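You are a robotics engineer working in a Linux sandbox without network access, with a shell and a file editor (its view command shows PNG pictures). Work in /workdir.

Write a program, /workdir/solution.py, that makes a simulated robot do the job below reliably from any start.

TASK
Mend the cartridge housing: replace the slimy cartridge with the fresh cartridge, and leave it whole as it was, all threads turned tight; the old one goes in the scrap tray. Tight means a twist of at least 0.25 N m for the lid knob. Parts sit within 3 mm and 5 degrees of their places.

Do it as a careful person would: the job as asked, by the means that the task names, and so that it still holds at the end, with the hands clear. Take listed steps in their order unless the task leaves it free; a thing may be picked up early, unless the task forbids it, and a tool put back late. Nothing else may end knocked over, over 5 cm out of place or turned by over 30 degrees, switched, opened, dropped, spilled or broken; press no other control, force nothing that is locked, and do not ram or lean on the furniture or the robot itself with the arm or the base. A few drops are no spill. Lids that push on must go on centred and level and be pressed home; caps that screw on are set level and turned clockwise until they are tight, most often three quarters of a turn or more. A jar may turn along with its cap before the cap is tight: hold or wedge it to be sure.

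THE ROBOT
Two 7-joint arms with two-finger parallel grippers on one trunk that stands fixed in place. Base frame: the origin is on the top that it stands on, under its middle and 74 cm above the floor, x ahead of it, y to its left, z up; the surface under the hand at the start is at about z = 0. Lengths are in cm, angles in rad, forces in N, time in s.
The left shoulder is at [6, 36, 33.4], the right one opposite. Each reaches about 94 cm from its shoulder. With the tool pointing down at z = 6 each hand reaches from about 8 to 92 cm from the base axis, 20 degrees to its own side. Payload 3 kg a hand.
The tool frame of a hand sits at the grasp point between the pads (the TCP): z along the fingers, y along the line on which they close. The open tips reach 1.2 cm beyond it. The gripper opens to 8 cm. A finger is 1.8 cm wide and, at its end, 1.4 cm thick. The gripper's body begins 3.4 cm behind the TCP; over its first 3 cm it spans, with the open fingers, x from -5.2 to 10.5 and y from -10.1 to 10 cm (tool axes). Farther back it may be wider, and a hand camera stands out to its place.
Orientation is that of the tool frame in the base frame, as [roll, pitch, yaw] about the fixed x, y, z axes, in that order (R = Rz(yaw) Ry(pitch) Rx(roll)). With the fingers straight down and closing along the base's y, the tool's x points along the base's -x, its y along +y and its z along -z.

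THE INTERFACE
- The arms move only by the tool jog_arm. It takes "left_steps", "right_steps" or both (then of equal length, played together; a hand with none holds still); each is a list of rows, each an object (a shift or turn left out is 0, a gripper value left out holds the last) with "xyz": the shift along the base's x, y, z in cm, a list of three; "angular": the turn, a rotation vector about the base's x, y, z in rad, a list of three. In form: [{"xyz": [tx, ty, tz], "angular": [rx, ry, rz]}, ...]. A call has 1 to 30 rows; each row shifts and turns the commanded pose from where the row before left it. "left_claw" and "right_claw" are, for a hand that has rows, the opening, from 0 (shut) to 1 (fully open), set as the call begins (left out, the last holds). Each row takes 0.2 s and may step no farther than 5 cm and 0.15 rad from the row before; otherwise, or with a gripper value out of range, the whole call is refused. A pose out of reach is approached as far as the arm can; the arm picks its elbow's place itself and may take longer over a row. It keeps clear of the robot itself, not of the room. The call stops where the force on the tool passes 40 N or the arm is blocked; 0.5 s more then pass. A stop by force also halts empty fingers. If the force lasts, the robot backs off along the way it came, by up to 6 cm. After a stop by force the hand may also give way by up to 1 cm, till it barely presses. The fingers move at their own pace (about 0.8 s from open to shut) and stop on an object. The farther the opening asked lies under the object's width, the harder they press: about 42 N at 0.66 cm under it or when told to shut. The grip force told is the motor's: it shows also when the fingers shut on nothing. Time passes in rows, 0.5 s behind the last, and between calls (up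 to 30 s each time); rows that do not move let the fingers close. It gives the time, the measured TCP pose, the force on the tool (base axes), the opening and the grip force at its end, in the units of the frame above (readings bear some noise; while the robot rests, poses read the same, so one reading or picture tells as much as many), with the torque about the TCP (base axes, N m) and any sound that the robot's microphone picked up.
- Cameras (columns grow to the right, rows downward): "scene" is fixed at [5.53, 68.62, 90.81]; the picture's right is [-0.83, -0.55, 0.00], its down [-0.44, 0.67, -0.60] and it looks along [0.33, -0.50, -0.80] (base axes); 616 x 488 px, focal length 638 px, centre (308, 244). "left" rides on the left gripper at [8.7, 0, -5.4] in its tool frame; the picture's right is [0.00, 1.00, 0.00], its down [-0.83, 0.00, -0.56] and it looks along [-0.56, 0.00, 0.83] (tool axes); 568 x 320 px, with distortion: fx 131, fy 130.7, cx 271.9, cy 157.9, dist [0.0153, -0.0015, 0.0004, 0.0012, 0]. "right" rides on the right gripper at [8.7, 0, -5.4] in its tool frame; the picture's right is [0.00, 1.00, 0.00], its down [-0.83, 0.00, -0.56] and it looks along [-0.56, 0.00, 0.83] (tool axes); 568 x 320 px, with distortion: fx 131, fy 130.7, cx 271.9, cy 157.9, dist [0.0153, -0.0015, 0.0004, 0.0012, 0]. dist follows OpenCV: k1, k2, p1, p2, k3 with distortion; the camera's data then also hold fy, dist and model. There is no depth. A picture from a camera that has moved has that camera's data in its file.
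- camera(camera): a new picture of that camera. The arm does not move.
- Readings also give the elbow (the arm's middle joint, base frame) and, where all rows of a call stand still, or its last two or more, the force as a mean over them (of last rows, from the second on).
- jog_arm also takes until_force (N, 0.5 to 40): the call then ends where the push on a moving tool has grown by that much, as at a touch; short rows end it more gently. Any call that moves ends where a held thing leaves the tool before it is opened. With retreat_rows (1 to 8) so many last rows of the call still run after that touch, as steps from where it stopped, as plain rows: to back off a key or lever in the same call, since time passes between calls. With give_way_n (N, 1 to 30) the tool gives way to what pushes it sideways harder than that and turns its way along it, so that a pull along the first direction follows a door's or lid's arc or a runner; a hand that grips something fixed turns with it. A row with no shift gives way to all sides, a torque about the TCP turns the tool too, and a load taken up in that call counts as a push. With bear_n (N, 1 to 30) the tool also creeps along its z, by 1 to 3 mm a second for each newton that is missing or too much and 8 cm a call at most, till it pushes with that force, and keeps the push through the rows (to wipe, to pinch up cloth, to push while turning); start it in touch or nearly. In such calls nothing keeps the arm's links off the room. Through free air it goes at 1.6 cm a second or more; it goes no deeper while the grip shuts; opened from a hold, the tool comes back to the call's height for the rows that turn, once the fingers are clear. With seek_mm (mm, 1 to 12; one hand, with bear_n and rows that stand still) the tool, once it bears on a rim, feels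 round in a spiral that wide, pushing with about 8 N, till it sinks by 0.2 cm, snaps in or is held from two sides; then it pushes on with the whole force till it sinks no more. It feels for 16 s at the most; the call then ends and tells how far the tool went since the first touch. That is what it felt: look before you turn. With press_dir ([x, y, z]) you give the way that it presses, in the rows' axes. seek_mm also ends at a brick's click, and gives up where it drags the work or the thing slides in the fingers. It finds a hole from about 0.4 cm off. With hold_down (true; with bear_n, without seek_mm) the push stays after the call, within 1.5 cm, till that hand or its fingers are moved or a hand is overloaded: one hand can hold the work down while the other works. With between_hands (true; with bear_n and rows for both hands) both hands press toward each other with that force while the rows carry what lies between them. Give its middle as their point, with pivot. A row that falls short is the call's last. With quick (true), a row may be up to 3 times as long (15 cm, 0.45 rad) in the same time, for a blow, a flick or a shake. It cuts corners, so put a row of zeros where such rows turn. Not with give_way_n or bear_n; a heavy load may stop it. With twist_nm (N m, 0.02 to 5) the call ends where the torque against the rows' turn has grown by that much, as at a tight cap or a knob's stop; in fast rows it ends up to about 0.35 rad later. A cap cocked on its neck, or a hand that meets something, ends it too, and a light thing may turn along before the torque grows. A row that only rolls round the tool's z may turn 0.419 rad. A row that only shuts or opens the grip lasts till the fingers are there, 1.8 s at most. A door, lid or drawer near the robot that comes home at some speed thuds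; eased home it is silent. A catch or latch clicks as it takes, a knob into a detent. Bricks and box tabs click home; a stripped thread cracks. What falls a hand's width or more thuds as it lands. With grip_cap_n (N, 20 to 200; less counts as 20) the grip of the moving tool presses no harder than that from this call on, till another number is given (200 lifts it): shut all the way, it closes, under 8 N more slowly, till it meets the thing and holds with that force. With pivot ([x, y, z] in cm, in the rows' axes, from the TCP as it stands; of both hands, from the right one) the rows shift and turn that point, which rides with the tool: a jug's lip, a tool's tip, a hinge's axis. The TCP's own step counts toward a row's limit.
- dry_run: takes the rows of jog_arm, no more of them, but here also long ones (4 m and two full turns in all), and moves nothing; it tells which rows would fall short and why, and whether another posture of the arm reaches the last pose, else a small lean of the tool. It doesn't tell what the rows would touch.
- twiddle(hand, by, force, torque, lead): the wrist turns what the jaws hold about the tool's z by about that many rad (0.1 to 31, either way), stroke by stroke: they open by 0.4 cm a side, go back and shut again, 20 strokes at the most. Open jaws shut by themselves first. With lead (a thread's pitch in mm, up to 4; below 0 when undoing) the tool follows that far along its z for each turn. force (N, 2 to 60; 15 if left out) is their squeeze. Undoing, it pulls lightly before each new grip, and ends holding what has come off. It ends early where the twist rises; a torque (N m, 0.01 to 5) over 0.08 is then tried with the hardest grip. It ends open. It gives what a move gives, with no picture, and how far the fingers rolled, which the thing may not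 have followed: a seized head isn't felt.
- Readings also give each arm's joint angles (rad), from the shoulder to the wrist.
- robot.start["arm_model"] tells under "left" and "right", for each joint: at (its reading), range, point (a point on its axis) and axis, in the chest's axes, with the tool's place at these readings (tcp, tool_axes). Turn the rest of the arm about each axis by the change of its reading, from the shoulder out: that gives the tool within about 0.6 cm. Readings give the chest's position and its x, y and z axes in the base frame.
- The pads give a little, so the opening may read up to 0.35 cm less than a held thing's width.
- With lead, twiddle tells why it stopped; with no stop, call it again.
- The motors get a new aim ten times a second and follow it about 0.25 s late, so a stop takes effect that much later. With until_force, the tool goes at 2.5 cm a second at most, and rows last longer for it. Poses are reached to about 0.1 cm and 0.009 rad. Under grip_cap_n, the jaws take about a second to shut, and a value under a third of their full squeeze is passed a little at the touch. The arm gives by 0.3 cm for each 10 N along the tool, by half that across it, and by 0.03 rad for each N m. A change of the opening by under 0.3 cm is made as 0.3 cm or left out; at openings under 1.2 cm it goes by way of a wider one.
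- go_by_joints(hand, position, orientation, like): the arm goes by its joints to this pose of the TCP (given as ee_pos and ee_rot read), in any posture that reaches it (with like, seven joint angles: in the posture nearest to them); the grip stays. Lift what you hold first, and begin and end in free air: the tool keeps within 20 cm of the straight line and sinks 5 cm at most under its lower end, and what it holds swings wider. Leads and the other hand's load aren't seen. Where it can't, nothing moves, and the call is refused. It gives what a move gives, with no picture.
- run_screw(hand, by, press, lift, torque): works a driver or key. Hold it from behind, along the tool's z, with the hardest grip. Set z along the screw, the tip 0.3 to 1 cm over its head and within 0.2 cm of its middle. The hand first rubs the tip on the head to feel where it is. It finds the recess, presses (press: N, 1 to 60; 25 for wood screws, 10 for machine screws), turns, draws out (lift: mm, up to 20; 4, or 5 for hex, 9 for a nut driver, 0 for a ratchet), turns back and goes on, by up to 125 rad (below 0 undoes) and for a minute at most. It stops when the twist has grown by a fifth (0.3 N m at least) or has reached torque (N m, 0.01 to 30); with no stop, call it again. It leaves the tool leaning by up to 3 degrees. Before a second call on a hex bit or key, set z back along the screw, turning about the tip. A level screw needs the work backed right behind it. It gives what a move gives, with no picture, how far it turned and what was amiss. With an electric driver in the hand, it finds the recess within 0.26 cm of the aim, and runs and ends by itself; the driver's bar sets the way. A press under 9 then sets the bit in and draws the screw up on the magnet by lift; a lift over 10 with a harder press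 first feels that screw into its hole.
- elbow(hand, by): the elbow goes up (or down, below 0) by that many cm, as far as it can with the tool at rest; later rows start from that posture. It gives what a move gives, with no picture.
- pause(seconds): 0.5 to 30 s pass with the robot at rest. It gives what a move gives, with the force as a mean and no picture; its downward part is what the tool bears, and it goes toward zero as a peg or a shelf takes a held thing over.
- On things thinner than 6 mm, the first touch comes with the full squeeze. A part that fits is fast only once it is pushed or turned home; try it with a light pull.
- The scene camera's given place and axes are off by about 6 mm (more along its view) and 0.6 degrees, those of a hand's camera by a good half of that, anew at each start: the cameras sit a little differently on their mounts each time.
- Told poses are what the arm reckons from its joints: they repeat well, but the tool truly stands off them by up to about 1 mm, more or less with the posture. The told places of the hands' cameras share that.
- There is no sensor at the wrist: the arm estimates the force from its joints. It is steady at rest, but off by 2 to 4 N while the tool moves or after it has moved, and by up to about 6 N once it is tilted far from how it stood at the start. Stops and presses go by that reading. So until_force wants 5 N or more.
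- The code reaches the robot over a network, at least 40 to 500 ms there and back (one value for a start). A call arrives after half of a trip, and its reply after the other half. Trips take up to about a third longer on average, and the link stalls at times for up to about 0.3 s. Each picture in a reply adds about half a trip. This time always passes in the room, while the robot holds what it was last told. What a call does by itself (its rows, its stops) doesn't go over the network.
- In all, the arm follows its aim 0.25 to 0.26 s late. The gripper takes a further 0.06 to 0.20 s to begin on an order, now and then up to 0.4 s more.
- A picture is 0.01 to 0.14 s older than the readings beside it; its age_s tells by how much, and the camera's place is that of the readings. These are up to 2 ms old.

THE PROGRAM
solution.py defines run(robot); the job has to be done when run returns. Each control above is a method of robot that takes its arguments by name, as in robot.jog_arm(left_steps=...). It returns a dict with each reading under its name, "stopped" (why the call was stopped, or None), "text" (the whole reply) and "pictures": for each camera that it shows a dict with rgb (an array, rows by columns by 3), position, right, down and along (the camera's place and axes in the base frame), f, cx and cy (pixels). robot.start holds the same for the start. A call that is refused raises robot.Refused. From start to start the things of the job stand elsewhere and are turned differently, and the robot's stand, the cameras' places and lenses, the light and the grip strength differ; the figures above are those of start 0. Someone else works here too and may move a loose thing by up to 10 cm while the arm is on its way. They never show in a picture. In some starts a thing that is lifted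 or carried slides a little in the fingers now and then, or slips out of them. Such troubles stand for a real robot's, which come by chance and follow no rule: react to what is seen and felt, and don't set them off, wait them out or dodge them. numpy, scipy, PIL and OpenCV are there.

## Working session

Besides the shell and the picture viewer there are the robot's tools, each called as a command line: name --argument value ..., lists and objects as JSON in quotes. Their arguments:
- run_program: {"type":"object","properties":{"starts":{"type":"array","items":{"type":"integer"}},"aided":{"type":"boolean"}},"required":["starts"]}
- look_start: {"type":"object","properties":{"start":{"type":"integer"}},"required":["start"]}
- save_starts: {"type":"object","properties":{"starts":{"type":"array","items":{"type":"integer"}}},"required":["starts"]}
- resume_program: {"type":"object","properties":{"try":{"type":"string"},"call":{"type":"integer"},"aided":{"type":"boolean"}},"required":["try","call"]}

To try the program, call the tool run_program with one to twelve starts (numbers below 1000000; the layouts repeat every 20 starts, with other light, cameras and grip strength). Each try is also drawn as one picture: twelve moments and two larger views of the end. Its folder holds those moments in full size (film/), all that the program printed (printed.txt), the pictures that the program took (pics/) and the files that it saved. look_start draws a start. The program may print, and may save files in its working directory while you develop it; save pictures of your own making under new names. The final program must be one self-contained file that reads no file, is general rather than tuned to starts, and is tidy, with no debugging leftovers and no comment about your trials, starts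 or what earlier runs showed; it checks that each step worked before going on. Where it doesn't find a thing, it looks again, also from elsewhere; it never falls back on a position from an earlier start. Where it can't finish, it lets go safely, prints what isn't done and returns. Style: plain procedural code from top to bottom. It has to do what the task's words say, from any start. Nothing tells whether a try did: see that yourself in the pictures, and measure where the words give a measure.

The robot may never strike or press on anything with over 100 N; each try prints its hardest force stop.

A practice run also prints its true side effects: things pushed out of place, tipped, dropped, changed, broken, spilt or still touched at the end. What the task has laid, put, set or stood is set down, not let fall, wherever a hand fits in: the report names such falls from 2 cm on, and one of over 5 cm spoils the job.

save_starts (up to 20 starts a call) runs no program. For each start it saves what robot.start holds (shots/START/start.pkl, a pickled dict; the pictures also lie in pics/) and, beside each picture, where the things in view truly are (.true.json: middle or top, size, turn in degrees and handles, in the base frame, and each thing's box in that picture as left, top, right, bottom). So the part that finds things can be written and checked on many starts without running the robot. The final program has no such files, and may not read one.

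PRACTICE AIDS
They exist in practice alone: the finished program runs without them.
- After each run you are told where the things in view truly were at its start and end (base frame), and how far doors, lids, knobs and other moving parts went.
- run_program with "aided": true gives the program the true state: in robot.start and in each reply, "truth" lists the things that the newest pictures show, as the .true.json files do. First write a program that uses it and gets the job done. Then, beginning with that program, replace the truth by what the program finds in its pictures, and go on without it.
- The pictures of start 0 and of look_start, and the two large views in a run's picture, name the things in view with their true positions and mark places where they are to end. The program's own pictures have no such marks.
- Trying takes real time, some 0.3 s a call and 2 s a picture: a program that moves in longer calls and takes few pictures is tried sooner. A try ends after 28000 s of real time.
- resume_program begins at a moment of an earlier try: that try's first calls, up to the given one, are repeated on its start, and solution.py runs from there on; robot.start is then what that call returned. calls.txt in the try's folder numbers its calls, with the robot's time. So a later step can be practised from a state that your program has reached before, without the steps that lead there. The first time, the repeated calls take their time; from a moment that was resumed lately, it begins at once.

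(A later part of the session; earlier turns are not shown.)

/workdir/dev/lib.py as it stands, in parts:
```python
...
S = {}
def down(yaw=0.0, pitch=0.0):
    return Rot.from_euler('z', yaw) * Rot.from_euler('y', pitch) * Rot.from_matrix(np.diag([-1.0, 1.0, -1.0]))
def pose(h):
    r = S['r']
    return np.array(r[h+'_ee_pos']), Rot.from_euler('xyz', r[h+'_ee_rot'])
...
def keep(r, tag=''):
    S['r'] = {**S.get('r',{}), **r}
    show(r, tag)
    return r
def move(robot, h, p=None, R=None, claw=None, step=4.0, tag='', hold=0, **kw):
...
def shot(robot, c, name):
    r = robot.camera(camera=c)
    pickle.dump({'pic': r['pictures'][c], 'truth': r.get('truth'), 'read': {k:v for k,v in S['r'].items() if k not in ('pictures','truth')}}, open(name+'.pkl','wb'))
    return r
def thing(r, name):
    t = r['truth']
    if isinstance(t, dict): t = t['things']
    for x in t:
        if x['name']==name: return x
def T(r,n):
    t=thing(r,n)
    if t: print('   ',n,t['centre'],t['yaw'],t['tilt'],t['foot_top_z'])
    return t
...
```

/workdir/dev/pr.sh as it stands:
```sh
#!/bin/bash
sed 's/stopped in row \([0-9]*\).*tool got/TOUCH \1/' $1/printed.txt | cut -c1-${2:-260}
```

run_program --starts '[0,1,2,3,7,20]' --aided true

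```text
start 0: the program ran to its end; ended at 142 s after 93 calls; force stops 1, the hardest at 40 N; side effects: none; picture: runs/013_start0/film.png
truly, at the start (base frame, cm): fresh cartridge middle [24.7, -15.4, 6.3], turned 170.0 degrees; housing lid middle [35.0, 10.0, 15.6], turned -90.0 degrees; lid knob middle [35.0, 10.0, 19.9], turned -90.0 degrees; scrap top [37.7, 37.7, 0.4], turned -98.0 degrees; leaflet middle [60.5, 34.2, 13.3], turned -85.0 degrees; scrap tray middle [37.7, 37.7, 1.5], turned -98.0 degrees; housing tank middle [35.0, 10.0, 9.9], turned -90.0 degrees
truly, at the end (base frame, cm): fresh cartridge middle [23.8, -16.3, 6.3], turned 170.0 degrees; housing lid middle [35.0, 10.0, 15.6], turned -90.0 degrees; lid knob middle [35.0, 10.0, 19.9], turned -90.0 degrees; scrap top [37.7, 37.7, 0.4], turned -98.0 degrees; housing tank middle [35.0, 10.0, 9.9], turned -90.0 degrees
start t=0.0 stop=None r p[57.69, -0.9, 40.89] r[-3.141, 0.001, -3.141] F[0.0, 0.0, 0.0] M[0.0, 0.0, 0.0] gap8.0 gf0.0
0 41 g4.10/41 d[-0.2, -0.1, -6.0] y137 t0 | g4.10/41 d[-0.1, -0.1, -6.0] y137 t1 | g4.10/41 d[-0.2, -0.0, -6.0] y137 t0
1 41 g4.10/39 d[-0.1, -0.1, -5.9] y134 t0 | g4.10/40 d[-0.0, 0.0, -5.9] y134 t0 | g4.09/39 d[-0.1, -0.1, -6.0] y134 t0
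2 41 g4.12/42 d[-0.1, -0.1, -5.9] y131 t0 | g4.12/42 d[-0.1, -0.1, -5.9] y131 t0 | g4.12/42 d[-0.1, -0.1, -5.9] y131 t0
3 41 g4.16/40 d[-0.1, -0.1, -5.8] y128 t0 | g4.16/41 d[-0.1, -0.0, -5.8] y129 t0 | g4.16/41 d[-0.1, -0.1, -5.8] y128 t0
   !! stopped in row 1 (right hand): the force on the tool passed its limit at 40 N (the readings are from after the stop); the commanded pose is now the measured one None
4 0 g4.19/42 d[-0.2, -0.1, -5.7] y126 t0 | g4.18/41 d[-0.1, -0.1, -5.8] y126 t0 | g4.18/42 d[-0.2, -0.1, -5.7] y125 t1
5 41 g4.20/42 d[-0.1, -0.0, -5.8] y123 t0 | g4.20/42 d[-0.0, -0.1, -5.9] y123 t1 | g4.20/42 d[-0.1, -0.2, -5.9] y123 t1
6 41 g4.19/42 d[-0.1, -0.0, -5.9] y119 t0 | g4.19/42 d[-0.0, 0.0, -6.0] y119 t0 | g4.19/42 d[-0.1, -0.0, -6.0] y118 t0
7 41 g4.18/41 d[-0.0, -0.0, -5.9] y115 t0 | g4.18/42 d[0.0, -0.1, -5.9] y115 t0 | g4.18/42 d[-0.1, -0.2, -5.9] y116 t1
8 41 g4.15/41 d[-0.1, -0.1, -5.8] y112 t0 | g4.15/42 d[-0.1, -0.1, -5.9] y112 t0 | g4.15/42 d[-0.1, -0.1, -5.9] y112 t0
9 0 g4.10/42 d[-0.1, -0.1, -5.7] y108 t0 | g4.10/42 d[-0.1, -0.0, -5.7] y109 t1 | g4.10/41 d[-0.1, -0.1, -5.7] y108 t1

start 1: the program ran to its end; ended at 148 s after 93 calls; force stops 1, the hardest at 40 N; side effects: none; picture: runs/013_start1/film.png
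truly, at the start (base frame, cm): fresh cartridge middle [42.3, -32.7, 6.3], turned -35.0 degrees; housing lid middle [35.0, 0.0, 15.6], turned -90.0 degrees; lid knob middle [35.0, 0.0, 19.9], turned -90.0 degrees; scrap top [30.9, 29.1, 0.4], turned -72.0 degrees; leaflet middle [59.2, 17.7, 13.3], turned -84.0 degrees; scrap tray middle [30.9, 29.1, 1.5], turned -72.0 degrees
truly, at the end (base frame, cm): fresh cartridge middle [41.6, -32.4, 6.3], turned -33.0 degrees; housing lid middle [35.0, 0.0, 15.6], turned -90.0 degrees; lid knob middle [35.0, 0.0, 19.9], turned -90.0 degrees; scrap top [30.9, 29.1, 0.4], turned -72.0 degrees; housing tank middle [35.0, 0.0, 9.9], turned -90.0 degrees
start t=0.0 stop=None r p[63.65, -23.32, 46.93] r[-3.141, 0.0, 3.141] F[0.0, 0.0, 0.0] M[0.0, 0.0, 0.0] gap8.01 gf0.0
0 41 g4.17/35 d[-0.1, -0.0, -6.0] y335 t0 | g4.17/36 d[-0.1, 0.0, -6.0] y335 t0 | g4.17/35 d[-0.1, 0.1, -6.0] y335 t0
1 41 g4.14/36 d[-0.1, 0.0, -5.9] y332 t0 | g4.14/36 d[-0.0, -0.0, -6.0] y332 t0 | g4.14/36 d[-0.0, -0.0, -5.9] y332 t0
2 41 g4.14/36 d[-0.1, -0.0, -5.8] y328 t0 | g4.14/36 d[-0.0, 0.1, -5.9] y328 t0 | g4.14/36 d[-0.0, 0.0, -5.9] y328 t0
3 41 g4.11/36 d[-0.1, -0.0, -5.8] y325 t0 | g4.11/37 d[-0.1, 0.0, -5.8] y325 t0 | g4.11/36 d[-0.1, -0.1, -5.8] y326 t1
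   !! stopped in row 1 (right hand): the force on the tool passed its limit at 40 N (the readings are from after the stop); the commanded pose is now the measured one None
4 0 g4.08/37 d[-0.1, -0.0, -5.7] y322 t0 | g4.08/36 d[-0.2, -0.0, -5.7] y321 t0 | g4.08/37 d[-0.1, -0.0, -5.8] y321 t0
5 41 g4.08/36 d[-0.0, -0.0, -5.8] y318 t0 | g4.08/36 d[-0.0, -0.1, -5.9] y318 t1 | g4.08/36 d[-0.1, -0.1, -5.9] y318 t1
6 41 g4.05/36 d[-0.0, -0.0, -6.0] y315 t0 | g4.05/36 d[-0.0, -0.1, -6.0] y315 t0 | g4.05/37 d[0.0, -0.0, -6.0] y315 t0
7 41 g4.08/37 d[-0.1, -0.1, -5.9] y313 t0 | g4.08/37 d[-0.1, -0.0, -6.0] y313 t0 | g4.08/37 d[-0.1, -0.0, -5.9] y313 t0
8 41 g4.08/37 d[-0.1, -0.1, -5.9] y309 t0 | g4.08/36 d[-0.1, -0.1, -5.9] y309 t0 | g4.08/36 d[-0.1, -0.0, -5.9] y309 t0
9 0 g4.11/37 d[-0.1, -0.1, -5.6] y306 t0 | g4.11/37 d[-0.1, -0.1, -5.6] y307 t0 | g4.11/37 d[-0.1, -0.0, -5.6] y307 t0

start 2: the program ran to its end; ended at 117 s after 75 calls; force stops 0; side effects: cf new broken; cf new was dropped, not set down; picture: runs/013_start2/film.png
truly, at the start (base frame, cm): fresh cartridge middle [29.5, -30.2, 6.3], turned -85.0 degrees; housing lid middle [35.0, 0.0, 15.6], turned -90.0 degrees; lid knob middle [35.0, 0.0, 19.9], turned -90.0 degrees; scrap top [34.3, 28.6, 0.4], turned -71.0 degrees; leaflet middle [67.6, 23.0, 13.3], turned -84.0 degrees; housing tank middle [35.0, 0.0, 9.9], turned -90.0 degrees
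truly, at the end (base frame, cm): fresh cartridge middle [29.1, -33.3, 6.3], turned -84.0 degrees; housing lid middle [35.0, 0.0, 15.6], turned -90.0 degrees; lid knob middle [35.0, 0.0, 19.9], turned -90.0 degrees; scrap top [34.3, 28.6, 0.4], turned -71.0 degrees; housing tank middle [35.0, 0.0, 9.9], turned -90.0 degrees
start t=0.0 stop=None r p[50.97, -23.45, 37.39] r[3.141, 0.0, -3.14] F[0.0, 0.0, 0.0] M[0.0, 0.0, 0.0] gap8.01 gf0.1
0 41 g4.05/37 d[-0.0, -0.0, -5.8] y277 t0 | g4.05/37 d[0.0, 0.0, -5.8] y277 t0 | g4.05/38 d[-0.0, 0.0, -5.8] y277 t0
1 41 g3.98/40 d[-0.2, 0.0, -5.9] y273 t0 | g3.98/38 d[-0.1, -0.1, -6.0] y274 t1
2 41 g3.92/42 d[-0.1, -0.0, -5.8] y271 t0 | g3.92/42 d[-0.1, -0.0, -5.9] y271 t0
3 41 g3.89/42 d[-0.1, -0.1, -5.9] y267 t0 | g3.89/42 d[-0.1, -0.0, -5.9] y267 t0
4 0 g0.00/29 d[-0.0, -0.1, -10.8] y264 t0 | g0.00/29 d[0.0, -0.1, -10.9] y264 t0
5 41 g3.85/42 d[-0.0, -0.0, -5.9] y260 t0 | g3.85/42 d[0.0, 0.0, -5.9] y261 t0
   !! stopped in row 4 (right hand): the held thing left the tool; the commanded pose is now the measured one None
6 41 g3.81/42 d[-0.1, -0.0, -5.9] y257 t0 | g0.11/0 d[0.4, -2.8, -17.7] y257 t0
7 41 g3.85/41 d[-0.1, -0.1, -5.9] y254 t0 | g3.85/41 d[-0.0, -0.0, -5.9] y254 t0
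8 41 g3.85/42 d[-0.1, -0.1, -5.8] y251 t0 | g3.85/42 d[-0.1, -0.0, -5.9] y251 t0
9 0 g0.00/32 d[-0.2, -0.1, -10.8] y247 t0 | g0.00/33 d[-0.2, -0.0, -10.9] y247 t0

start 3: the program ran to its end; ended at 135 s after 91 calls; force stops 0; side effects: none; picture: runs/013_start3/film.png
truly, at the start (base frame, cm): fresh cartridge middle [28.9, -19.4, 6.3], turned -129.0 degrees; housing lid middle [25.0, 5.0, 15.6], turned -90.0 degrees; lid knob middle [25.0, 5.0, 19.9], turned -90.0 degrees; scrap top [24.9, 33.4, 0.4], turned -105.0 degrees; leaflet middle [48.6, 28.9, 13.3], turned -90.0 degrees
truly, at the end (base frame, cm): fresh cartridge middle [28.3, -19.7, 6.3], turned -129.0 degrees; housing lid middle [25.0, 5.0, 15.6], turned -90.0 degrees; lid knob middle [25.0, 5.0, 19.9], turned -90.0 degrees; scrap top [24.9, 33.4, 0.4], turned -105.0 degrees; housing tank middle [25.0, 5.0, 9.9], turned -90.0 degrees
start t=0.0 stop=None r p[61.42, -13.66, 40.25] r[-3.141, 0.0, -3.14] F[0.0, 0.0, 0.0] M[0.0, 0.0, 0.0] gap8.01 gf0.1
0 41 g4.27/30 d[-0.0, -0.0, -5.9] y210 t0 | g4.27/31 d[-0.2, -0.1, -5.9] y210 t1 | g4.27/31 d[-0.1, 0.0, -5.9] y210 t0
1 41 g4.27/31 d[-0.2, -0.0, -5.9] y207 t0 | g4.27/31 d[-0.1, -0.1, -6.0] y207 t0 | g4.27/31 d[-0.1, -0.1, -6.0] y208 t0
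2 41 g4.23/32 d[-0.1, -0.0, -5.9] y203 t0 | g4.23/31 d[-0.2, 0.0, -5.9] y203 t0 | g4.23/31 d[-0.1, -0.0, -5.8] y203 t0
3 41 g4.20/31 d[-0.1, -0.0, -6.0] y200 t0 | g4.20/31 d[-0.1, 0.0, -6.1] y200 t0 | g4.20/31 d[-0.1, -0.1, -6.0] y200 t0
4 0 g4.13/31 d[-0.1, -0.1, -5.6] y196 t0 | g4.13/31 d[-0.2, -0.1, -5.7] y196 t0 | g4.13/31 d[-0.1, -0.1, -5.7] y196 t0
5 41 g4.17/31 d[-0.1, -0.0, -5.9] y193 t0 | g4.17/31 d[-0.1, -0.1, -5.9] y193 t0 | g4.17/31 d[-0.1, -0.1, -5.9] y194 t0
6 41 g4.20/31 d[-0.1, -0.0, -5.8] y190 t0 | g4.20/31 d[-0.1, -0.1, -5.8] y190 t0 | g4.20/31 d[-0.1, -0.1, -5.8] y190 t0
7 41 g4.23/31 d[-0.1, -0.1, -5.8] y187 t0 | g4.23/30 d[-0.0, -0.1, -5.8] y187 t0 | g4.23/31 d[-0.1, -0.1, -5.9] y187 t0
8 41 g4.27/31 d[0.0, -0.0, -5.7] y184 t0 | g4.27/31 d[-0.1, -0.0, -5.8] y184 t0 | g4.27/31 d[-0.1, -0.0, -5.7] y184 t1
9 0 g0.00/22 d[-0.1, 0.0, -9.6] y180 t0 | g0.00/22 d[0.1, 0.1, -17.7] y180 t0

start 7: the program ran to its end; ended at 164 s after 85 calls; force stops 1, the hardest at 40 N; side effects: none; picture: runs/013_start7/film.png
truly, at the start (base frame, cm): fresh cartridge middle [33.3, -26.4, 6.3], turned -5.0 degrees; housing lid middle [35.0, -5.0, 15.6], turned -90.0 degrees; lid knob middle [35.0, -5.0, 19.9], turned -90.0 degrees; scrap top [30.5, 22.1, 0.4], turned -82.0 degrees; leaflet middle [65.6, 21.1, 13.3], turned -96.0 degrees
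truly, at the end (base frame, cm): fresh cartridge middle [35.6, -27.3, 6.3], turned 3.0 degrees; housing lid middle [35.0, -5.0, 15.6], turned -90.0 degrees; lid knob middle [35.0, -5.0, 19.9], turned -90.0 degrees; scrap top [30.5, 22.1, 0.4], turned -82.0 degrees; housing tank middle [35.0, -5.0, 9.9], turned -90.0 degrees
start t=0.0 stop=None r p[53.91, -32.69, 40.33] r[-3.138, 0.004, -3.136] F[0.0, 0.0, 0.0] M[0.0, 0.0, 0.0] gap8.01 gf0.0
0 41 g4.13/32 d[-0.1, 0.0, -5.9] y351 t0 | g4.11/32 d[-0.1, -0.0, -5.9] y351 t0 | g4.11/32 d[-0.0, -0.0, -5.9] y351 t1
1 41 g4.06/34 d[-0.1, 0.0, -5.9] y347 t0 | g4.06/34 d[-0.1, 0.1, -6.0] y347 t0 | g4.06/34 d[-0.0, 0.0, -6.0] y346 t0
   !! stopped in row 2 (right hand): the force on the tool passed its limit at 40 N (the readings are from after the stop); the commanded pose is now the measured one None
   !! stopped in row 4 (right hand): the held thing left the tool; the commanded pose is now the measured one None
2 41 g4.05/34 d[-0.1, 0.0, -5.8] y342 t0 | g0.66/0 d[0.8, 0.0, -15.9] y346 t0
   !! stopped in row 4 (right hand): the held thing left the tool; the commanded pose is now the measured one thud
3 41 g4.01/33 d[-0.1, 0.0, -5.9] y343 t0 | g0.00/0 d[2.2, -0.8, -17.7] y347 t0
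4 0 g3.96/34 d[-0.1, 0.0, -5.7] y344 t0 | g3.94/34 d[-0.0, 0.1, -5.7] y344 t0
5 41 g4.00/34 d[-0.0, 0.0, -5.9] y341 t0 | g4.00/34 d[0.0, 0.1, -5.9] y341 t0
6 41 g4.03/34 d[-0.3, -0.1, -5.9] y338 t0 | g4.03/34 d[-0.2, -0.1, -5.9] y338 t1 | g4.03/35 d[-0.2, -0.1, -6.0] y338 t0
7 41 g4.06/34 d[-0.1, -0.1, -5.9] y335 t0 | g4.06/34 d[-0.2, -0.1, -5.9] y335 t0 | g4.06/34 d[-0.1, -0.1, -5.9] y335 t0
8 41 g4.08/34 d[-0.1, 0.0, -5.9] y331 t0 | g4.08/33 d[-0.1, 0.1, -5.9] y331 t0 | g4.08/34 d[-0.2, -0.0, -5.9] y331 t0
9 0 g4.10/34 d[-0.1, 0.0, -5.6] y328 t0 | g4.10/34 d[-0.0, 0.1, -5.7] y328 t0 | g4.10/34 d[-0.1, -0.0, -5.6] y328 t0

start 20: the program ran to its end; ended at 138 s after 93 calls; force stops 0; side effects: none; picture: runs/013_start20/film.png
truly, at the start (base frame, cm): fresh cartridge middle [24.7, -15.5, 6.3], turned 170.0 degrees; housing lid middle [35.0, 10.0, 15.6], turned -90.0 degrees; lid knob middle [35.0, 10.0, 19.9], turned -90.0 degrees; scrap top [37.7, 37.7, 0.4], turned -98.0 degrees; leaflet middle [60.5, 34.2, 13.3], turned -85.0 degrees
truly, at the end (base frame, cm): fresh cartridge middle [24.1, -16.2, 6.3], turned 170.0 degrees; housing lid middle [35.0, 10.0, 15.6], turned -90.0 degrees; lid knob middle [35.0, 10.0, 19.9], turned -90.0 degrees; scrap top [37.7, 37.7, 0.4], turned -98.0 degrees; housing tank middle [35.0, 10.0, 9.9], turned -90.0 degrees
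start t=0.0 stop=None r p[56.65, -2.42, 44.38] r[3.141, 0.0, -3.141] F[0.0, 0.0, 0.0] M[0.0, 0.0, 0.0] gap8.01 gf0.0
0 41 g4.17/27 d[-0.1, -0.0, -5.9] y137 t0 | g4.17/26 d[-0.0, -0.1, -5.9] y137 t0 | g4.17/27 d[-0.1, 0.0, -5.9] y137 t1
1 41 g4.17/27 d[-0.0, 0.0, -5.7] y134 t0 | g4.17/27 d[0.0, -0.0, -5.8] y134 t1 | g4.17/27 d[-0.0, -0.1, -5.8] y134 t1
2 41 g4.20/27 d[-0.0, -0.0, -5.9] y131 t0 | g4.20/27 d[-0.1, 0.0, -5.9] y131 t0 | g4.20/27 d[0.0, 0.0, -5.9] y131 t0
3 41 g4.23/28 d[-0.1, -0.1, -5.9] y127 t0 | g4.23/27 d[-0.1, -0.0, -5.9] y127 t0 | g4.23/27 d[-0.1, -0.0, -5.9] y127 t0
4 0 g4.27/27 d[-0.1, -0.1, -5.7] y124 t0 | g4.27/27 d[-0.1, -0.1, -5.8] y124 t0 | g4.27/27 d[-0.0, -0.1, -5.8] y124 t0
5 41 g4.27/26 d[-0.1, -0.0, -5.9] y121 t0 | g4.27/28 d[-0.0, 0.0, -5.8] y121 t0 | g4.27/27 d[-0.1, -0.1, -5.9] y121 t0
6 41 g4.27/28 d[0.0, 0.1, -5.8] y118 t0 | g4.27/27 d[0.1, 0.1, -5.8] y118 t0 | g4.27/27 d[0.1, 0.0, -5.8] y118 t0
7 41 g4.27/27 d[-0.1, -0.1, -5.8] y114 t0 | g4.27/27 d[-0.1, -0.2, -5.8] y114 t0 | g4.27/27 d[-0.1, -0.1, -5.9] y114 t0
8 41 g4.23/27 d[-0.1, -0.1, -5.8] y111 t0 | g4.23/27 d[-0.1, -0.2, -5.8] y111 t0 | g4.23/27 d[-0.1, -0.1, -5.9] y111 t0
9 0 g4.20/27 d[-0.1, -0.2, -5.6] y108 t0 | g4.20/27 d[-0.0, -0.1, -5.6] y108 t0 | g4.20/28 d[-0.0, -0.1, -5.7] y108 t0
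```

```bash
cd /workdir; for d in runs/01[3-8]*; do echo $d; dev/pr.sh $d 330 | tail -n +2; done
```

```text
runs/013_start0
0 41 g4.10/41 d[-0.2, -0.1, -6.0] y137 t0 | g4.10/41 d[-0.1, -0.1, -6.0] y137 t1 | g4.10/41 d[-0.2, -0.0, -6.0] y137 t0
1 41 g4.10/39 d[-0.1, -0.1, -5.9] y134 t0 | g4.10/40 d[-0.0, 0.0, -5.9] y134 t0 | g4.09/39 d[-0.1, -0.1, -6.0] y134 t0
2 41 g4.12/42 d[-0.1, -0.1, -5.9] y131 t0 | g4.12/42 d[-0.1, -0.1, -5.9] y131 t0 | g4.12/42 d[-0.1, -0.1, -5.9] y131 t0
3 41 g4.16/40 d[-0.1, -0.1, -5.8] y128 t0 | g4.16/41 d[-0.1, -0.0, -5.8] y129 t0 | g4.16/41 d[-0.1, -0.1, -5.8] y128 t0
   !! stopped in row 1 (right hand): the force on the tool passed its limit at 40 N (the readings are from after the stop); the commanded pose is now the measured one None
4 0 g4.19/42 d[-0.2, -0.1, -5.7] y126 t0 | g4.18/41 d[-0.1, -0.1, -5.8] y126 t0 | g4.18/42 d[-0.2, -0.1, -5.7] y125 t1
5 41 g4.20/42 d[-0.1, -0.0, -5.8] y123 t0 | g4.20/42 d[-0.0, -0.1, -5.9] y123 t1 | g4.20/42 d[-0.1, -0.2, -5.9] y123 t1
6 41 g4.19/42 d[-0.1, -0.0, -5.9] y119 t0 | g4.19/42 d[-0.0, 0.0, -6.0] y119 t0 | g4.19/42 d[-0.1, -0.0, -6.0] y118 t0
7 41 g4.18/41 d[-0.0, -0.0, -5.9] y115 t0 | g4.18/42 d[0.0, -0.1, -5.9] y115 t0 | g4.18/42 d[-0.1, -0.2, -5.9] y116 t1
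8 41 g4.15/41 d[-0.1, -0.1, -5.8] y112 t0 | g4.15/42 d[-0.1, -0.1, -5.9] y112 t0 | g4.15/42 d[-0.1, -0.1, -5.9] y112 t0
9 0 g4.10/42 d[-0.1, -0.1, -5.7] y108 t0 | g4.10/42 d[-0.1, -0.0, -5.7] y109 t1 | g4.10/41 d[-0.1, -0.1, -5.7] y108 t1
runs/013_start1
0 41 g4.17/35 d[-0.1, -0.0, -6.0] y335 t0 | g4.17/36 d[-0.1, 0.0, -6.0] y335 t0 | g4.17/35 d[-0.1, 0.1, -6.0] y335 t0
1 41 g4.14/36 d[-0.1, 0.0, -5.9] y332 t0 | g4.14/36 d[-0.0, -0.0, -6.0] y332 t0 | g4.14/36 d[-0.0, -0.0, -5.9] y332 t0
2 41 g4.14/36 d[-0.1, -0.0, -5.8] y328 t0 | g4.14/36 d[-0.0, 0.1, -5.9] y328 t0 | g4.14/36 d[-0.0, 0.0, -5.9] y328 t0
3 41 g4.11/36 d[-0.1, -0.0, -5.8] y325 t0 | g4.11/37 d[-0.1, 0.0, -5.8] y325 t0 | g4.11/36 d[-0.1, -0.1, -5.8] y326 t1
   !! stopped in row 1 (right hand): the force on the tool passed its limit at 40 N (the readings are from after the stop); the commanded pose is now the measured one None
4 0 g4.08/37 d[-0.1, -0.0, -5.7] y322 t0 | g4.08/36 d[-0.2, -0.0, -5.7] y321 t0 | g4.08/37 d[-0.1, -0.0, -5.8] y321 t0
5 41 g4.08/36 d[-0.0, -0.0, -5.8] y318 t0 | g4.08/36 d[-0.0, -0.1, -5.9] y318 t1 | g4.08/36 d[-0.1, -0.1, -5.9] y318 t1
6 41 g4.05/36 d[-0.0, -0.0, -6.0] y315 t0 | g4.05/36 d[-0.0, -0.1, -6.0] y315 t0 | g4.05/37 d[0.0, -0.0, -6.0] y315 t0
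7 41 g4.08/37 d[-0.1, -0.1, -5.9] y313 t0 | g4.08/37 d[-0.1, -0.0, -6.0] y313 t0 | g4.08/37 d[-0.1, -0.0, -5.9] y313 t0
8 41 g4.08/37 d[-0.1, -0.1, -5.9] y309 t0 | g4.08/36 d[-0.1, -0.1, -5.9] y309 t0 | g4.08/36 d[-0.1, -0.0, -5.9] y309 t0
9 0 g4.11/37 d[-0.1, -0.1, -5.6] y306 t0 | g4.11/37 d[-0.1, -0.1, -5.6] y307 t0 | g4.11/37 d[-0.1, -0.0, -5.6] y307 t0
runs/013_start2
0 41 g4.05/37 d[-0.0, -0.0, -5.8] y277 t0 | g4.05/37 d[0.0, 0.0, -5.8] y277 t0 | g4.05/38 d[-0.0, 0.0, -5.8] y277 t0
1 41 g3.98/40 d[-0.2, 0.0, -5.9] y273 t0 | g3.98/38 d[-0.1, -0.1, -6.0] y274 t1
2 41 g3.92/42 d[-0.1, -0.0, -5.8] y271 t0 | g3.92/42 d[-0.1, -0.0, -5.9] y271 t0
3 41 g3.89/42 d[-0.1, -0.1, -5.9] y267 t0 | g3.89/42 d[-0.1, -0.0, -5.9] y267 t0
4 0 g0.00/29 d[-0.0, -0.1, -10.8] y264 t0 | g0.00/29 d[0.0, -0.1, -10.9] y264 t0
5 41 g3.85/42 d[-0.0, -0.0, -5.9] y260 t0 | g3.85/42 d[0.0, 0.0, -5.9] y261 t0
   !! stopped in row 4 (right hand): the held thing left the tool; the commanded pose is now the measured one None
6 41 g3.81/42 d[-0.1, -0.0, -5.9] y257 t0 | g0.11/0 d[0.4, -2.8, -17.7] y257 t0
7 41 g3.85/41 d[-0.1, -0.1, -5.9] y254 t0 | g3.85/41 d[-0.0, -0.0, -5.9] y254 t0
8 41 g3.85/42 d[-0.1, -0.1, -5.8] y251 t0 | g3.85/42 d[-0.1, -0.0, -5.9] y251 t0
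9 0 g0.00/32 d[-0.2, -0.1, -10.8] y247 t0 | g0.00/33 d[-0.2, -0.0, -10.9] y247 t0
runs/013_start20
0 41 g4.17/27 d[-0.1, -0.0, -5.9] y137 t0 | g4.17/26 d[-0.0, -0.1, -5.9] y137 t0 | g4.17/27 d[-0.1, 0.0, -5.9] y137 t1
1 41 g4.17/27 d[-0.0, 0.0, -5.7] y134 t0 | g4.17/27 d[0.0, -0.0, -5.8] y134 t1 | g4.17/27 d[-0.0, -0.1, -5.8] y134 t1
2 41 g4.20/27 d[-0.0, -0.0, -5.9] y131 t0 | g4.20/27 d[-0.1, 0.0, -5.9] y131 t0 | g4.20/27 d[0.0, 0.0, -5.9] y131 t0
3 41 g4.23/28 d[-0.1, -0.1, -5.9] y127 t0 | g4.23/27 d[-0.1, -0.0, -5.9] y127 t0 | g4.23/27 d[-0.1, -0.0, -5.9] y127 t0
4 0 g4.27/27 d[-0.1, -0.1, -5.7] y124 t0 | g4.27/27 d[-0.1, -0.1, -5.8] y124 t0 | g4.27/27 d[-0.0, -0.1, -5.8] y124 t0
5 41 g4.27/26 d[-0.1, -0.0, -5.9] y121 t0 | g4.27/28 d[-0.0, 0.0, -5.8] y121 t0 | g4.27/27 d[-0.1, -0.1, -5.9] y121 t0
6 41 g4.27/28 d[0.0, 0.1, -5.8] y118 t0 | g4.27/27 d[0.1, 0.1, -5.8] y118 t0 | g4.27/27 d[0.1, 0.0, -5.8] y118 t0
7 41 g4.27/27 d[-0.1, -0.1, -5.8] y114 t0 | g4.27/27 d[-0.1, -0.2, -5.8] y114 t0 | g4.27/27 d[-0.1, -0.1, -5.9] y114 t0
8 41 g4.23/27 d[-0.1, -0.1, -5.8] y111 t0 | g4.23/27 d[-0.1, -0.2, -5.8] y111 t0 | g4.23/27 d[-0.1, -0.1, -5.9] y111 t0
9 0 g4.20/27 d[-0.1, -0.2, -5.6] y108 t0 | g4.20/27 d[-0.0, -0.1, -5.6] y108 t0 | g4.20/28 d[-0.0, -0.1, -5.7] y108 t0
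runs/013_start3
0 41 g4.27/30 d[-0.0, -0.0, -5.9] y210 t0 | g4.27/31 d[-0.2, -0.1, -5.9] y210 t1 | g4.27/31 d[-0.1, 0.0, -5.9] y210 t0
1 41 g4.27/31 d[-0.2, -0.0, -5.9] y207 t0 | g4.27/31 d[-0.1, -0.1, -6.0] y207 t0 | g4.27/31 d[-0.1, -0.1, -6.0] y208 t0
2 41 g4.23/32 d[-0.1, -0.0, -5.9] y203 t0 | g4.23/31 d[-0.2, 0.0, -5.9] y203 t0 | g4.23/31 d[-0.1, -0.0, -5.8] y203 t0
3 41 g4.20/31 d[-0.1, -0.0, -6.0] y200 t0 | g4.20/31 d[-0.1, 0.0, -6.1] y200 t0 | g4.20/31 d[-0.1, -0.1, -6.0] y200 t0
4 0 g4.13/31 d[-0.1, -0.1, -5.6] y196 t0 | g4.13/31 d[-0.2, -0.1, -5.7] y196 t0 | g4.13/31 d[-0.1, -0.1, -5.7] y196 t0
5 41 g4.17/31 d[-0.1, -0.0, -5.9] y193 t0 | g4.17/31 d[-0.1, -0.1, -5.9] y193 t0 | g4.17/31 d[-0.1, -0.1, -5.9] y194 t0
6 41 g4.20/31 d[-0.1, -0.0, -5.8] y190 t0 | g4.20/31 d[-0.1, -0.1, -5.8] y190 t0 | g4.20/31 d[-0.1, -0.1, -5.8] y190 t0
7 41 g4.23/31 d[-0.1, -0.1, -5.8] y187 t0 | g4.23/30 d[-0.0, -0.1, -5.8] y187 t0 | g4.23/31 d[-0.1, -0.1, -5.9] y187 t0
8 41 g4.27/31 d[0.0, -0.0, -5.7] y184 t0 | g4.27/31 d[-0.1, -0.0, -5.8] y184 t0 | g4.27/31 d[-0.1, -0.0, -5.7] y184 t1
9 0 g0.00/22 d[-0.1, 0.0, -9.6] y180 t0 | g0.00/22 d[0.1, 0.1, -17.7] y180 t0
runs/013_start7
0 41 g4.13/32 d[-0.1, 0.0, -5.9] y351 t0 | g4.11/32 d[-0.1, -0.0, -5.9] y351 t0 | g4.11/32 d[-0.0, -0.0, -5.9] y351 t1
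1 41 g4.06/34 d[-0.1, 0.0, -5.9] y347 t0 | g4.06/34 d[-0.1, 0.1, -6.0] y347 t0 | g4.06/34 d[-0.0, 0.0, -6.0] y346 t0
   !! stopped in row 2 (right hand): the force on the tool passed its limit at 40 N (the readings are from after the stop); the commanded pose is now the measured one None
   !! stopped in row 4 (right hand): the held thing left the tool; the commanded pose is now the measured one None
2 41 g4.05/34 d[-0.1, 0.0, -5.8] y342 t0 | g0.66/0 d[0.8, 0.0, -15.9] y346 t0
   !! stopped in row 4 (right hand): the held thing left the tool; the commanded pose is now the measured one thud
3 41 g4.01/33 d[-0.1, 0.0, -5.9] y343 t0 | g0.00/0 d[2.2, -0.8, -17.7] y347 t0
4 0 g3.96/34 d[-0.1, 0.0, -5.7] y344 t0 | g3.94/34 d[-0.0, 0.1, -5.7] y344 t0
5 41 g4.00/34 d[-0.0, 0.0, -5.9] y341 t0 | g4.00/34 d[0.0, 0.1, -5.9] y341 t0
6 41 g4.03/34 d[-0.3, -0.1, -5.9] y338 t0 | g4.03/34 d[-0.2, -0.1, -5.9] y338 t1 | g4.03/35 d[-0.2, -0.1, -6.0] y338 t0
7 41 g4.06/34 d[-0.1, -0.1, -5.9] y335 t0 | g4.06/34 d[-0.2, -0.1, -5.9] y335 t0 | g4.06/34 d[-0.1, -0.1, -5.9] y335 t0
8 41 g4.08/34 d[-0.1, 0.0, -5.9] y331 t0 | g4.08/33 d[-0.1, 0.1, -5.9] y331 t0 | g4.08/34 d[-0.2, -0.0, -5.9] y331 t0
9 0 g4.10/34 d[-0.1, 0.0, -5.6] y328 t0 | g4.10/34 d[-0.0, 0.1, -5.7] y328 t0 | g4.10/34 d[-0.1, -0.0, -5.6] y328 t0
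```

```bash
cd /workdir; ls; ls dev runs; cat dev/lib.py; echo ------; cat dev/e9.py; echo -----; cat dev/e10.py; cat dev/mont.py dev/pr.sh crop.py
```

```text
crop.py
dev
pics
runs
shots
solution.py
start0
dev:
e1.py
e10.py
e2.py
e3.py
e4.py
e5.py
e6.py
e7.py
e8.py
e9.py
lib.py
mont.py
pr.sh

runs:
002_start0
003_start0
004_start0
005_start0
006_start0
007_start0
008_start0
009_start0
010_start0
011_start0
012_start0
013_start0
013_start1
013_start2
013_start20
013_start3
013_start7
import numpy as np, cv2, pickle, json
from scipy.spatial.transform import Rotation as Rot
S = {}
def down(yaw=0.0, pitch=0.0):
    return Rot.from_euler('z', yaw) * Rot.from_euler('y', pitch) * Rot.from_matrix(np.diag([-1.0, 1.0, -1.0]))
def pose(h):
    r = S['r']
    return np.array(r[h+'_ee_pos']), Rot.from_euler('xyz', r[h+'_ee_rot'])
def show(r, tag=''):
    out=[tag, 't=%.1f'%r.get('time',-1), 'stop=%s'%r.get('stopped')]
    for h in ('left','right'):
        if h+'_ee_pos' in r and h in S.get('hands',('left','right')):
            out.append('%s p%s r%s F%s M%s gap%s gf%s'%(h[0],r[h+'_ee_pos'],r[h+'_ee_rot'],r[h+'_contact_force'],r[h+'_moment'],r[h+'_finger_gap'],r[h+'_grip_force'])+(' q%s'%r[h+'_joint angles'] if S.get('q') else ''))
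    print(*out)
    extra=[l for l in r['text'].split('\n') if not l.startswith(('time','left_','right_','chest','left joints','right joints','stopped'))]
    if extra: print('    TEXT:',extra)
def keep(r, tag=''):
    S['r'] = {**S.get('r',{}), **r}
    show(r, tag)
    return r
def move(robot, h, p=None, R=None, claw=None, step=4.0, tag='', hold=0, **kw):
    p0, R0 = pose(h)
    d = np.zeros(3) if p is None else np.array(p, float) - p0
    w = np.zeros(3) if R is None else (R * R0.inv()).as_rotvec()
    n = max(1, int(np.ceil(max(np.linalg.norm(d)/step, np.linalg.norm(w)/0.14))))
    rows = [{'xyz': (d/n).tolist(), 'angular': (w/n).tolist()} for _ in range(n)] + [{'xyz':[0,0,0]}]*hold
    if claw is not None: kw[h+'_claw'] = claw
    while rows:
        r = keep(robot.jog_arm(**{h+'_steps': rows[:30]}, **kw), tag or 'move')
        rows = rows[30:]
        if r['stopped']: break
    return r
def shot(robot, c, name):
    r = robot.camera(camera=c)
    pickle.dump({'pic': r['pictures'][c], 'truth': r.get('truth'), 'read': {k:v for k,v in S['r'].items() if k not in ('pictures','truth')}}, open(name+'.pkl','wb'))
    return r
def thing(r, name):
    t = r['truth']
    if isinstance(t, dict): t = t['things']
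    for x in t:
        if x['name']==name: return x
def T(r,n):
    t=thing(r,n)
    if t: print('   ',n,t['centre'],t['yaw'],t['tilt'],t['foot_top_z'])
    return t
def still(robot,h,n=3,tag='still',**kw):
    return keep(robot.jog_arm(**{h+'_steps':[{'xyz':[0,0,0]}]*n},**kw),tag)
------
def run(robot):
    S['hands']=('right',)
    h='right'
    r=keep(robot.pause(seconds=0.5),'start')
    if r['right_finger_gap']<4: return
    R=down(np.radians(30)); c=np.array([35.05,9.97,0.])
    move(robot,h,c+[0,0,20.2],R,step=0.5)
    r=move(robot,h,c+[0,0,17.3],R,step=0.15,until_force=7); T(r,'housing lid')
    move(robot,h,claw=1,hold=3)
    r=move(robot,h,c+[0,0,28],R); T(r,'housing lid')
    for k in range(3):
        r=shot(robot,h,'a'); l=np.array(T(r,'lid knob')['centre'])*[1,1,0]
        move(robot,h,l+[0,0,28],R,claw=0.85)
        move(robot,h,l+[0,0,2.2],R,step=3)
        move(robot,h,claw=0,hold=3)
        r=shot(robot,h,'b')
        r=move(robot,h,l+[0,0,25],R,step=3)
        if r['right_finger_gap']>4: break
    r=move(robot,h,c+[0,0,25],R,step=3)
    r=move(robot,h,c+[0,0,23],R,step=1)
    c=c+pose(h)[0]*[1,1,0]-np.array(T(r,'lid knob')['centre'])*[1,1,0]
    r=move(robot,h,c+[0,0,22.5],R,step=1); T(r,'lid knob')
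    r=move(robot,h,c+[0,0,20],R,step=0.1,until_force=5); T(r,'lid knob')
    r=shot(robot,h,'c')
    for i in range(7):
        r=keep(robot.twiddle(hand=h,by=6.28,force=20,lead=1.25,torque=0.35),'twiddle'); T(r,'lid knob')
        if r['stopped']: break
    r=shot(robot,h,'d')
-----
def run(robot):
    global show
    S['hands']=('right',)
    h='right'
    keep(robot.start,'start')
    show=lambda r,tag='': print('   !!',r['stopped'],r.get('heard')) if r['stopped'] and 'as much' not in r['stopped'] else None
    move(robot,'left',[30,55,45],down(0))
    move(robot,h,[30,-22,38],down(0.3,np.radians(41)))
    r=shot(robot,h,'a'); f=np.array(thing(r,'fresh cartridge')['centre'])*[1,1,0]
    base=np.arctan2(f[1]+36,f[0]-6)
    for k in range(10):
        yaw=base+np.radians(-15+3.3*k); tilt=41 if k%5!=4 else 0
        R=down(yaw,np.radians(tilt)); u=np.array([np.cos(yaw),np.sin(yaw),0])
        z=12.15 if tilt else 11.9
        r=move(robot,h,f+[0,0,17],R,claw=0.9)
        t=thing(r,'fresh cartridge')
        if t['tilt']>10: print('toppled',t); return
        f=np.array(t['centre'])*[1,1,0]
        move(robot,h,f+[0,0,15]+0.1*u,R,step=3,claw=0.9)
        move(robot,h,f+[0,0,z]+0.1*u,R,step=0.5,until_force=6)
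        r=move(robot,h,claw=0,hold=3,grip_cap_n=200)
        log=[]
        def note(r):
            t=thing(r,'fresh cartridge')
            log.append('g%.2f/%.0f d%s y%.0f t%d'%(r['right_finger_gap'],r['right_grip_force'],np.round(np.array(t['centre'])-r['right_ee_pos'],1).tolist(),(t['yaw']-np.degrees(yaw))%360,t['tilt']))
        note(r)
        r=move(robot,h,f+[0,0,24],R,step=3); note(r)
        if r['right_finger_gap']>4:
            r=move(robot,h,f+[0,0,14],R,step=3); note(r)
        if r['right_finger_gap']>4:
            r=move(robot,h,f+[0,0,11.5],R,step=0.3,until_force=6)
        print(k,tilt,' | '.join(log))
        move(robot,h,claw=0.9,hold=3)
        move(robot,h,pose(h)[0]*[1,1,0]+[0,0,18])
import sys, cv2, numpy as np, glob
# usage: mont.py out cols scale files...
out=sys.argv[1]; cols=int(sys.argv[2]); sc=float(sys.argv[3])
crop=None
fs=sys.argv[4:]
if fs[0].startswith('crop='):
    crop=[int(x) for x in fs[0][5:].split(',')]; fs=fs[1:]
ims=[]
for f in fs:
    if f.endswith('.pkl'):
        import pickle
        im=pickle.load(open(f,'rb'))['pic']['rgb'][...,::-1].copy()
    else: im=cv2.imread(f)
    if crop: im=im[crop[1]:crop[3],crop[0]:crop[2]]
    im=cv2.resize(im,None,fx=sc,fy=sc,interpolation=cv2.INTER_CUBIC if sc>1 else cv2.INTER_AREA)
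    parts=f.split('/')
    cv2.putText(im,(parts[-3][-9:]+' ' if len(parts)>2 else '')+parts[-1][:-4],(4,14),0,0.5,(0,255,255),1)
    ims.append(im)
H=max(i.shape[0] for i in ims); W=max(i.shape[1] for i in ims)
rows=(len(ims)+cols-1)//cols
M=np.zeros((rows*H,cols*W,3),np.uint8)
for k,i in enumerate(ims):
    M[k//cols*H:k//cols*H+i.shape[0],k%cols*W:k%cols*W+i.shape[1]]=i
cv2.imwrite(out,M)
#!/bin/bash
sed 's/stopped in row \([0-9]*\).*tool got/TOUCH \1/' $1/printed.txt | cut -c1-${2:-260}
import sys, cv2, pickle, numpy as np
def load(s,c='scene'):
    return pickle.load(open(f'shots/{s}/start.pkl','rb'))['pictures'][c]['rgb'][...,::-1]
```

View /workdir/start0/pics/000_scene.png

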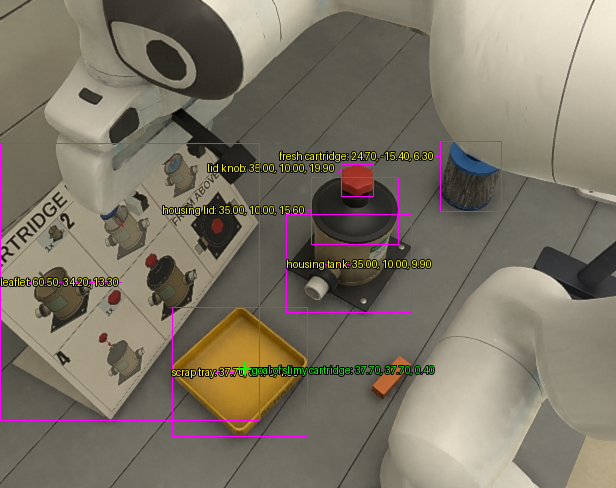

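```bash
cd /workdir; cat > dev/e11.py <<'EOF'
def run(robot):
    S['hands']=('right',)
    h='right'
    keep(robot.start,'start')
    move(robot,'left',[30,55,45],down(0))
    move(robot,h,[30,-5,38],down(0.3,np.radians(41)))
    r=shot(robot,h,'a'); c=np.array(thing(r,'lid knob')['centre'])*[1,1,0]
    R=down(np.radians(30))
    move(robot,h,c+[0,0,28],R,claw=0.85)
    move(robot,h,c+[0,0,20.6],R,step=2)
    for i in range(3):
        r=keep(robot.twiddle(hand=h,by=-15,force=20,lead=-1.25),'twiddle'); T(r,'lid knob'); print(r['text'][-400:])
        if r['stopped']: break
    p,R=pose(h)
    r=move(robot,h,p+[0,0,4],step=1); T(r,'lid knob')
    r=shot(robot,h,'b')
    r=move(robot,h,p+[0.1,0,0.8],step=1); T(r,'lid knob')
    r=move(robot,h,p+[0.1,0,-1],step=0.1,until_force=5); T(r,'lid knob')
    for i in range(4):
        r=keep(robot.twiddle(hand=h,by=12.5,force=20,lead=1.25,torque=0.35),'twiddle'); T(r,'lid knob'); print(r['text'][-400:])
        if r['stopped']: break
    r=shot(robot,h,'d')
    r=move(robot,h,claw=0,hold=4)
    for i in range(6):
        r=keep(robot.jog_arm(right_steps=[{'angular':[0,0,-0.02]}]*3+[{'xyz':[0,0,0]}]*3,twist_nm=0.4),'turn'); T(r,'lid knob')
        if abs(r['right_moment'][2])>0.5: break
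    r=move(robot,h,claw=0.9,hold=4)
    r=move(robot,h,pose(h)[0]+[0,0,10])
EOF
cat dev/lib.py dev/e11.py > solution.py
```

```text
(no output)
```

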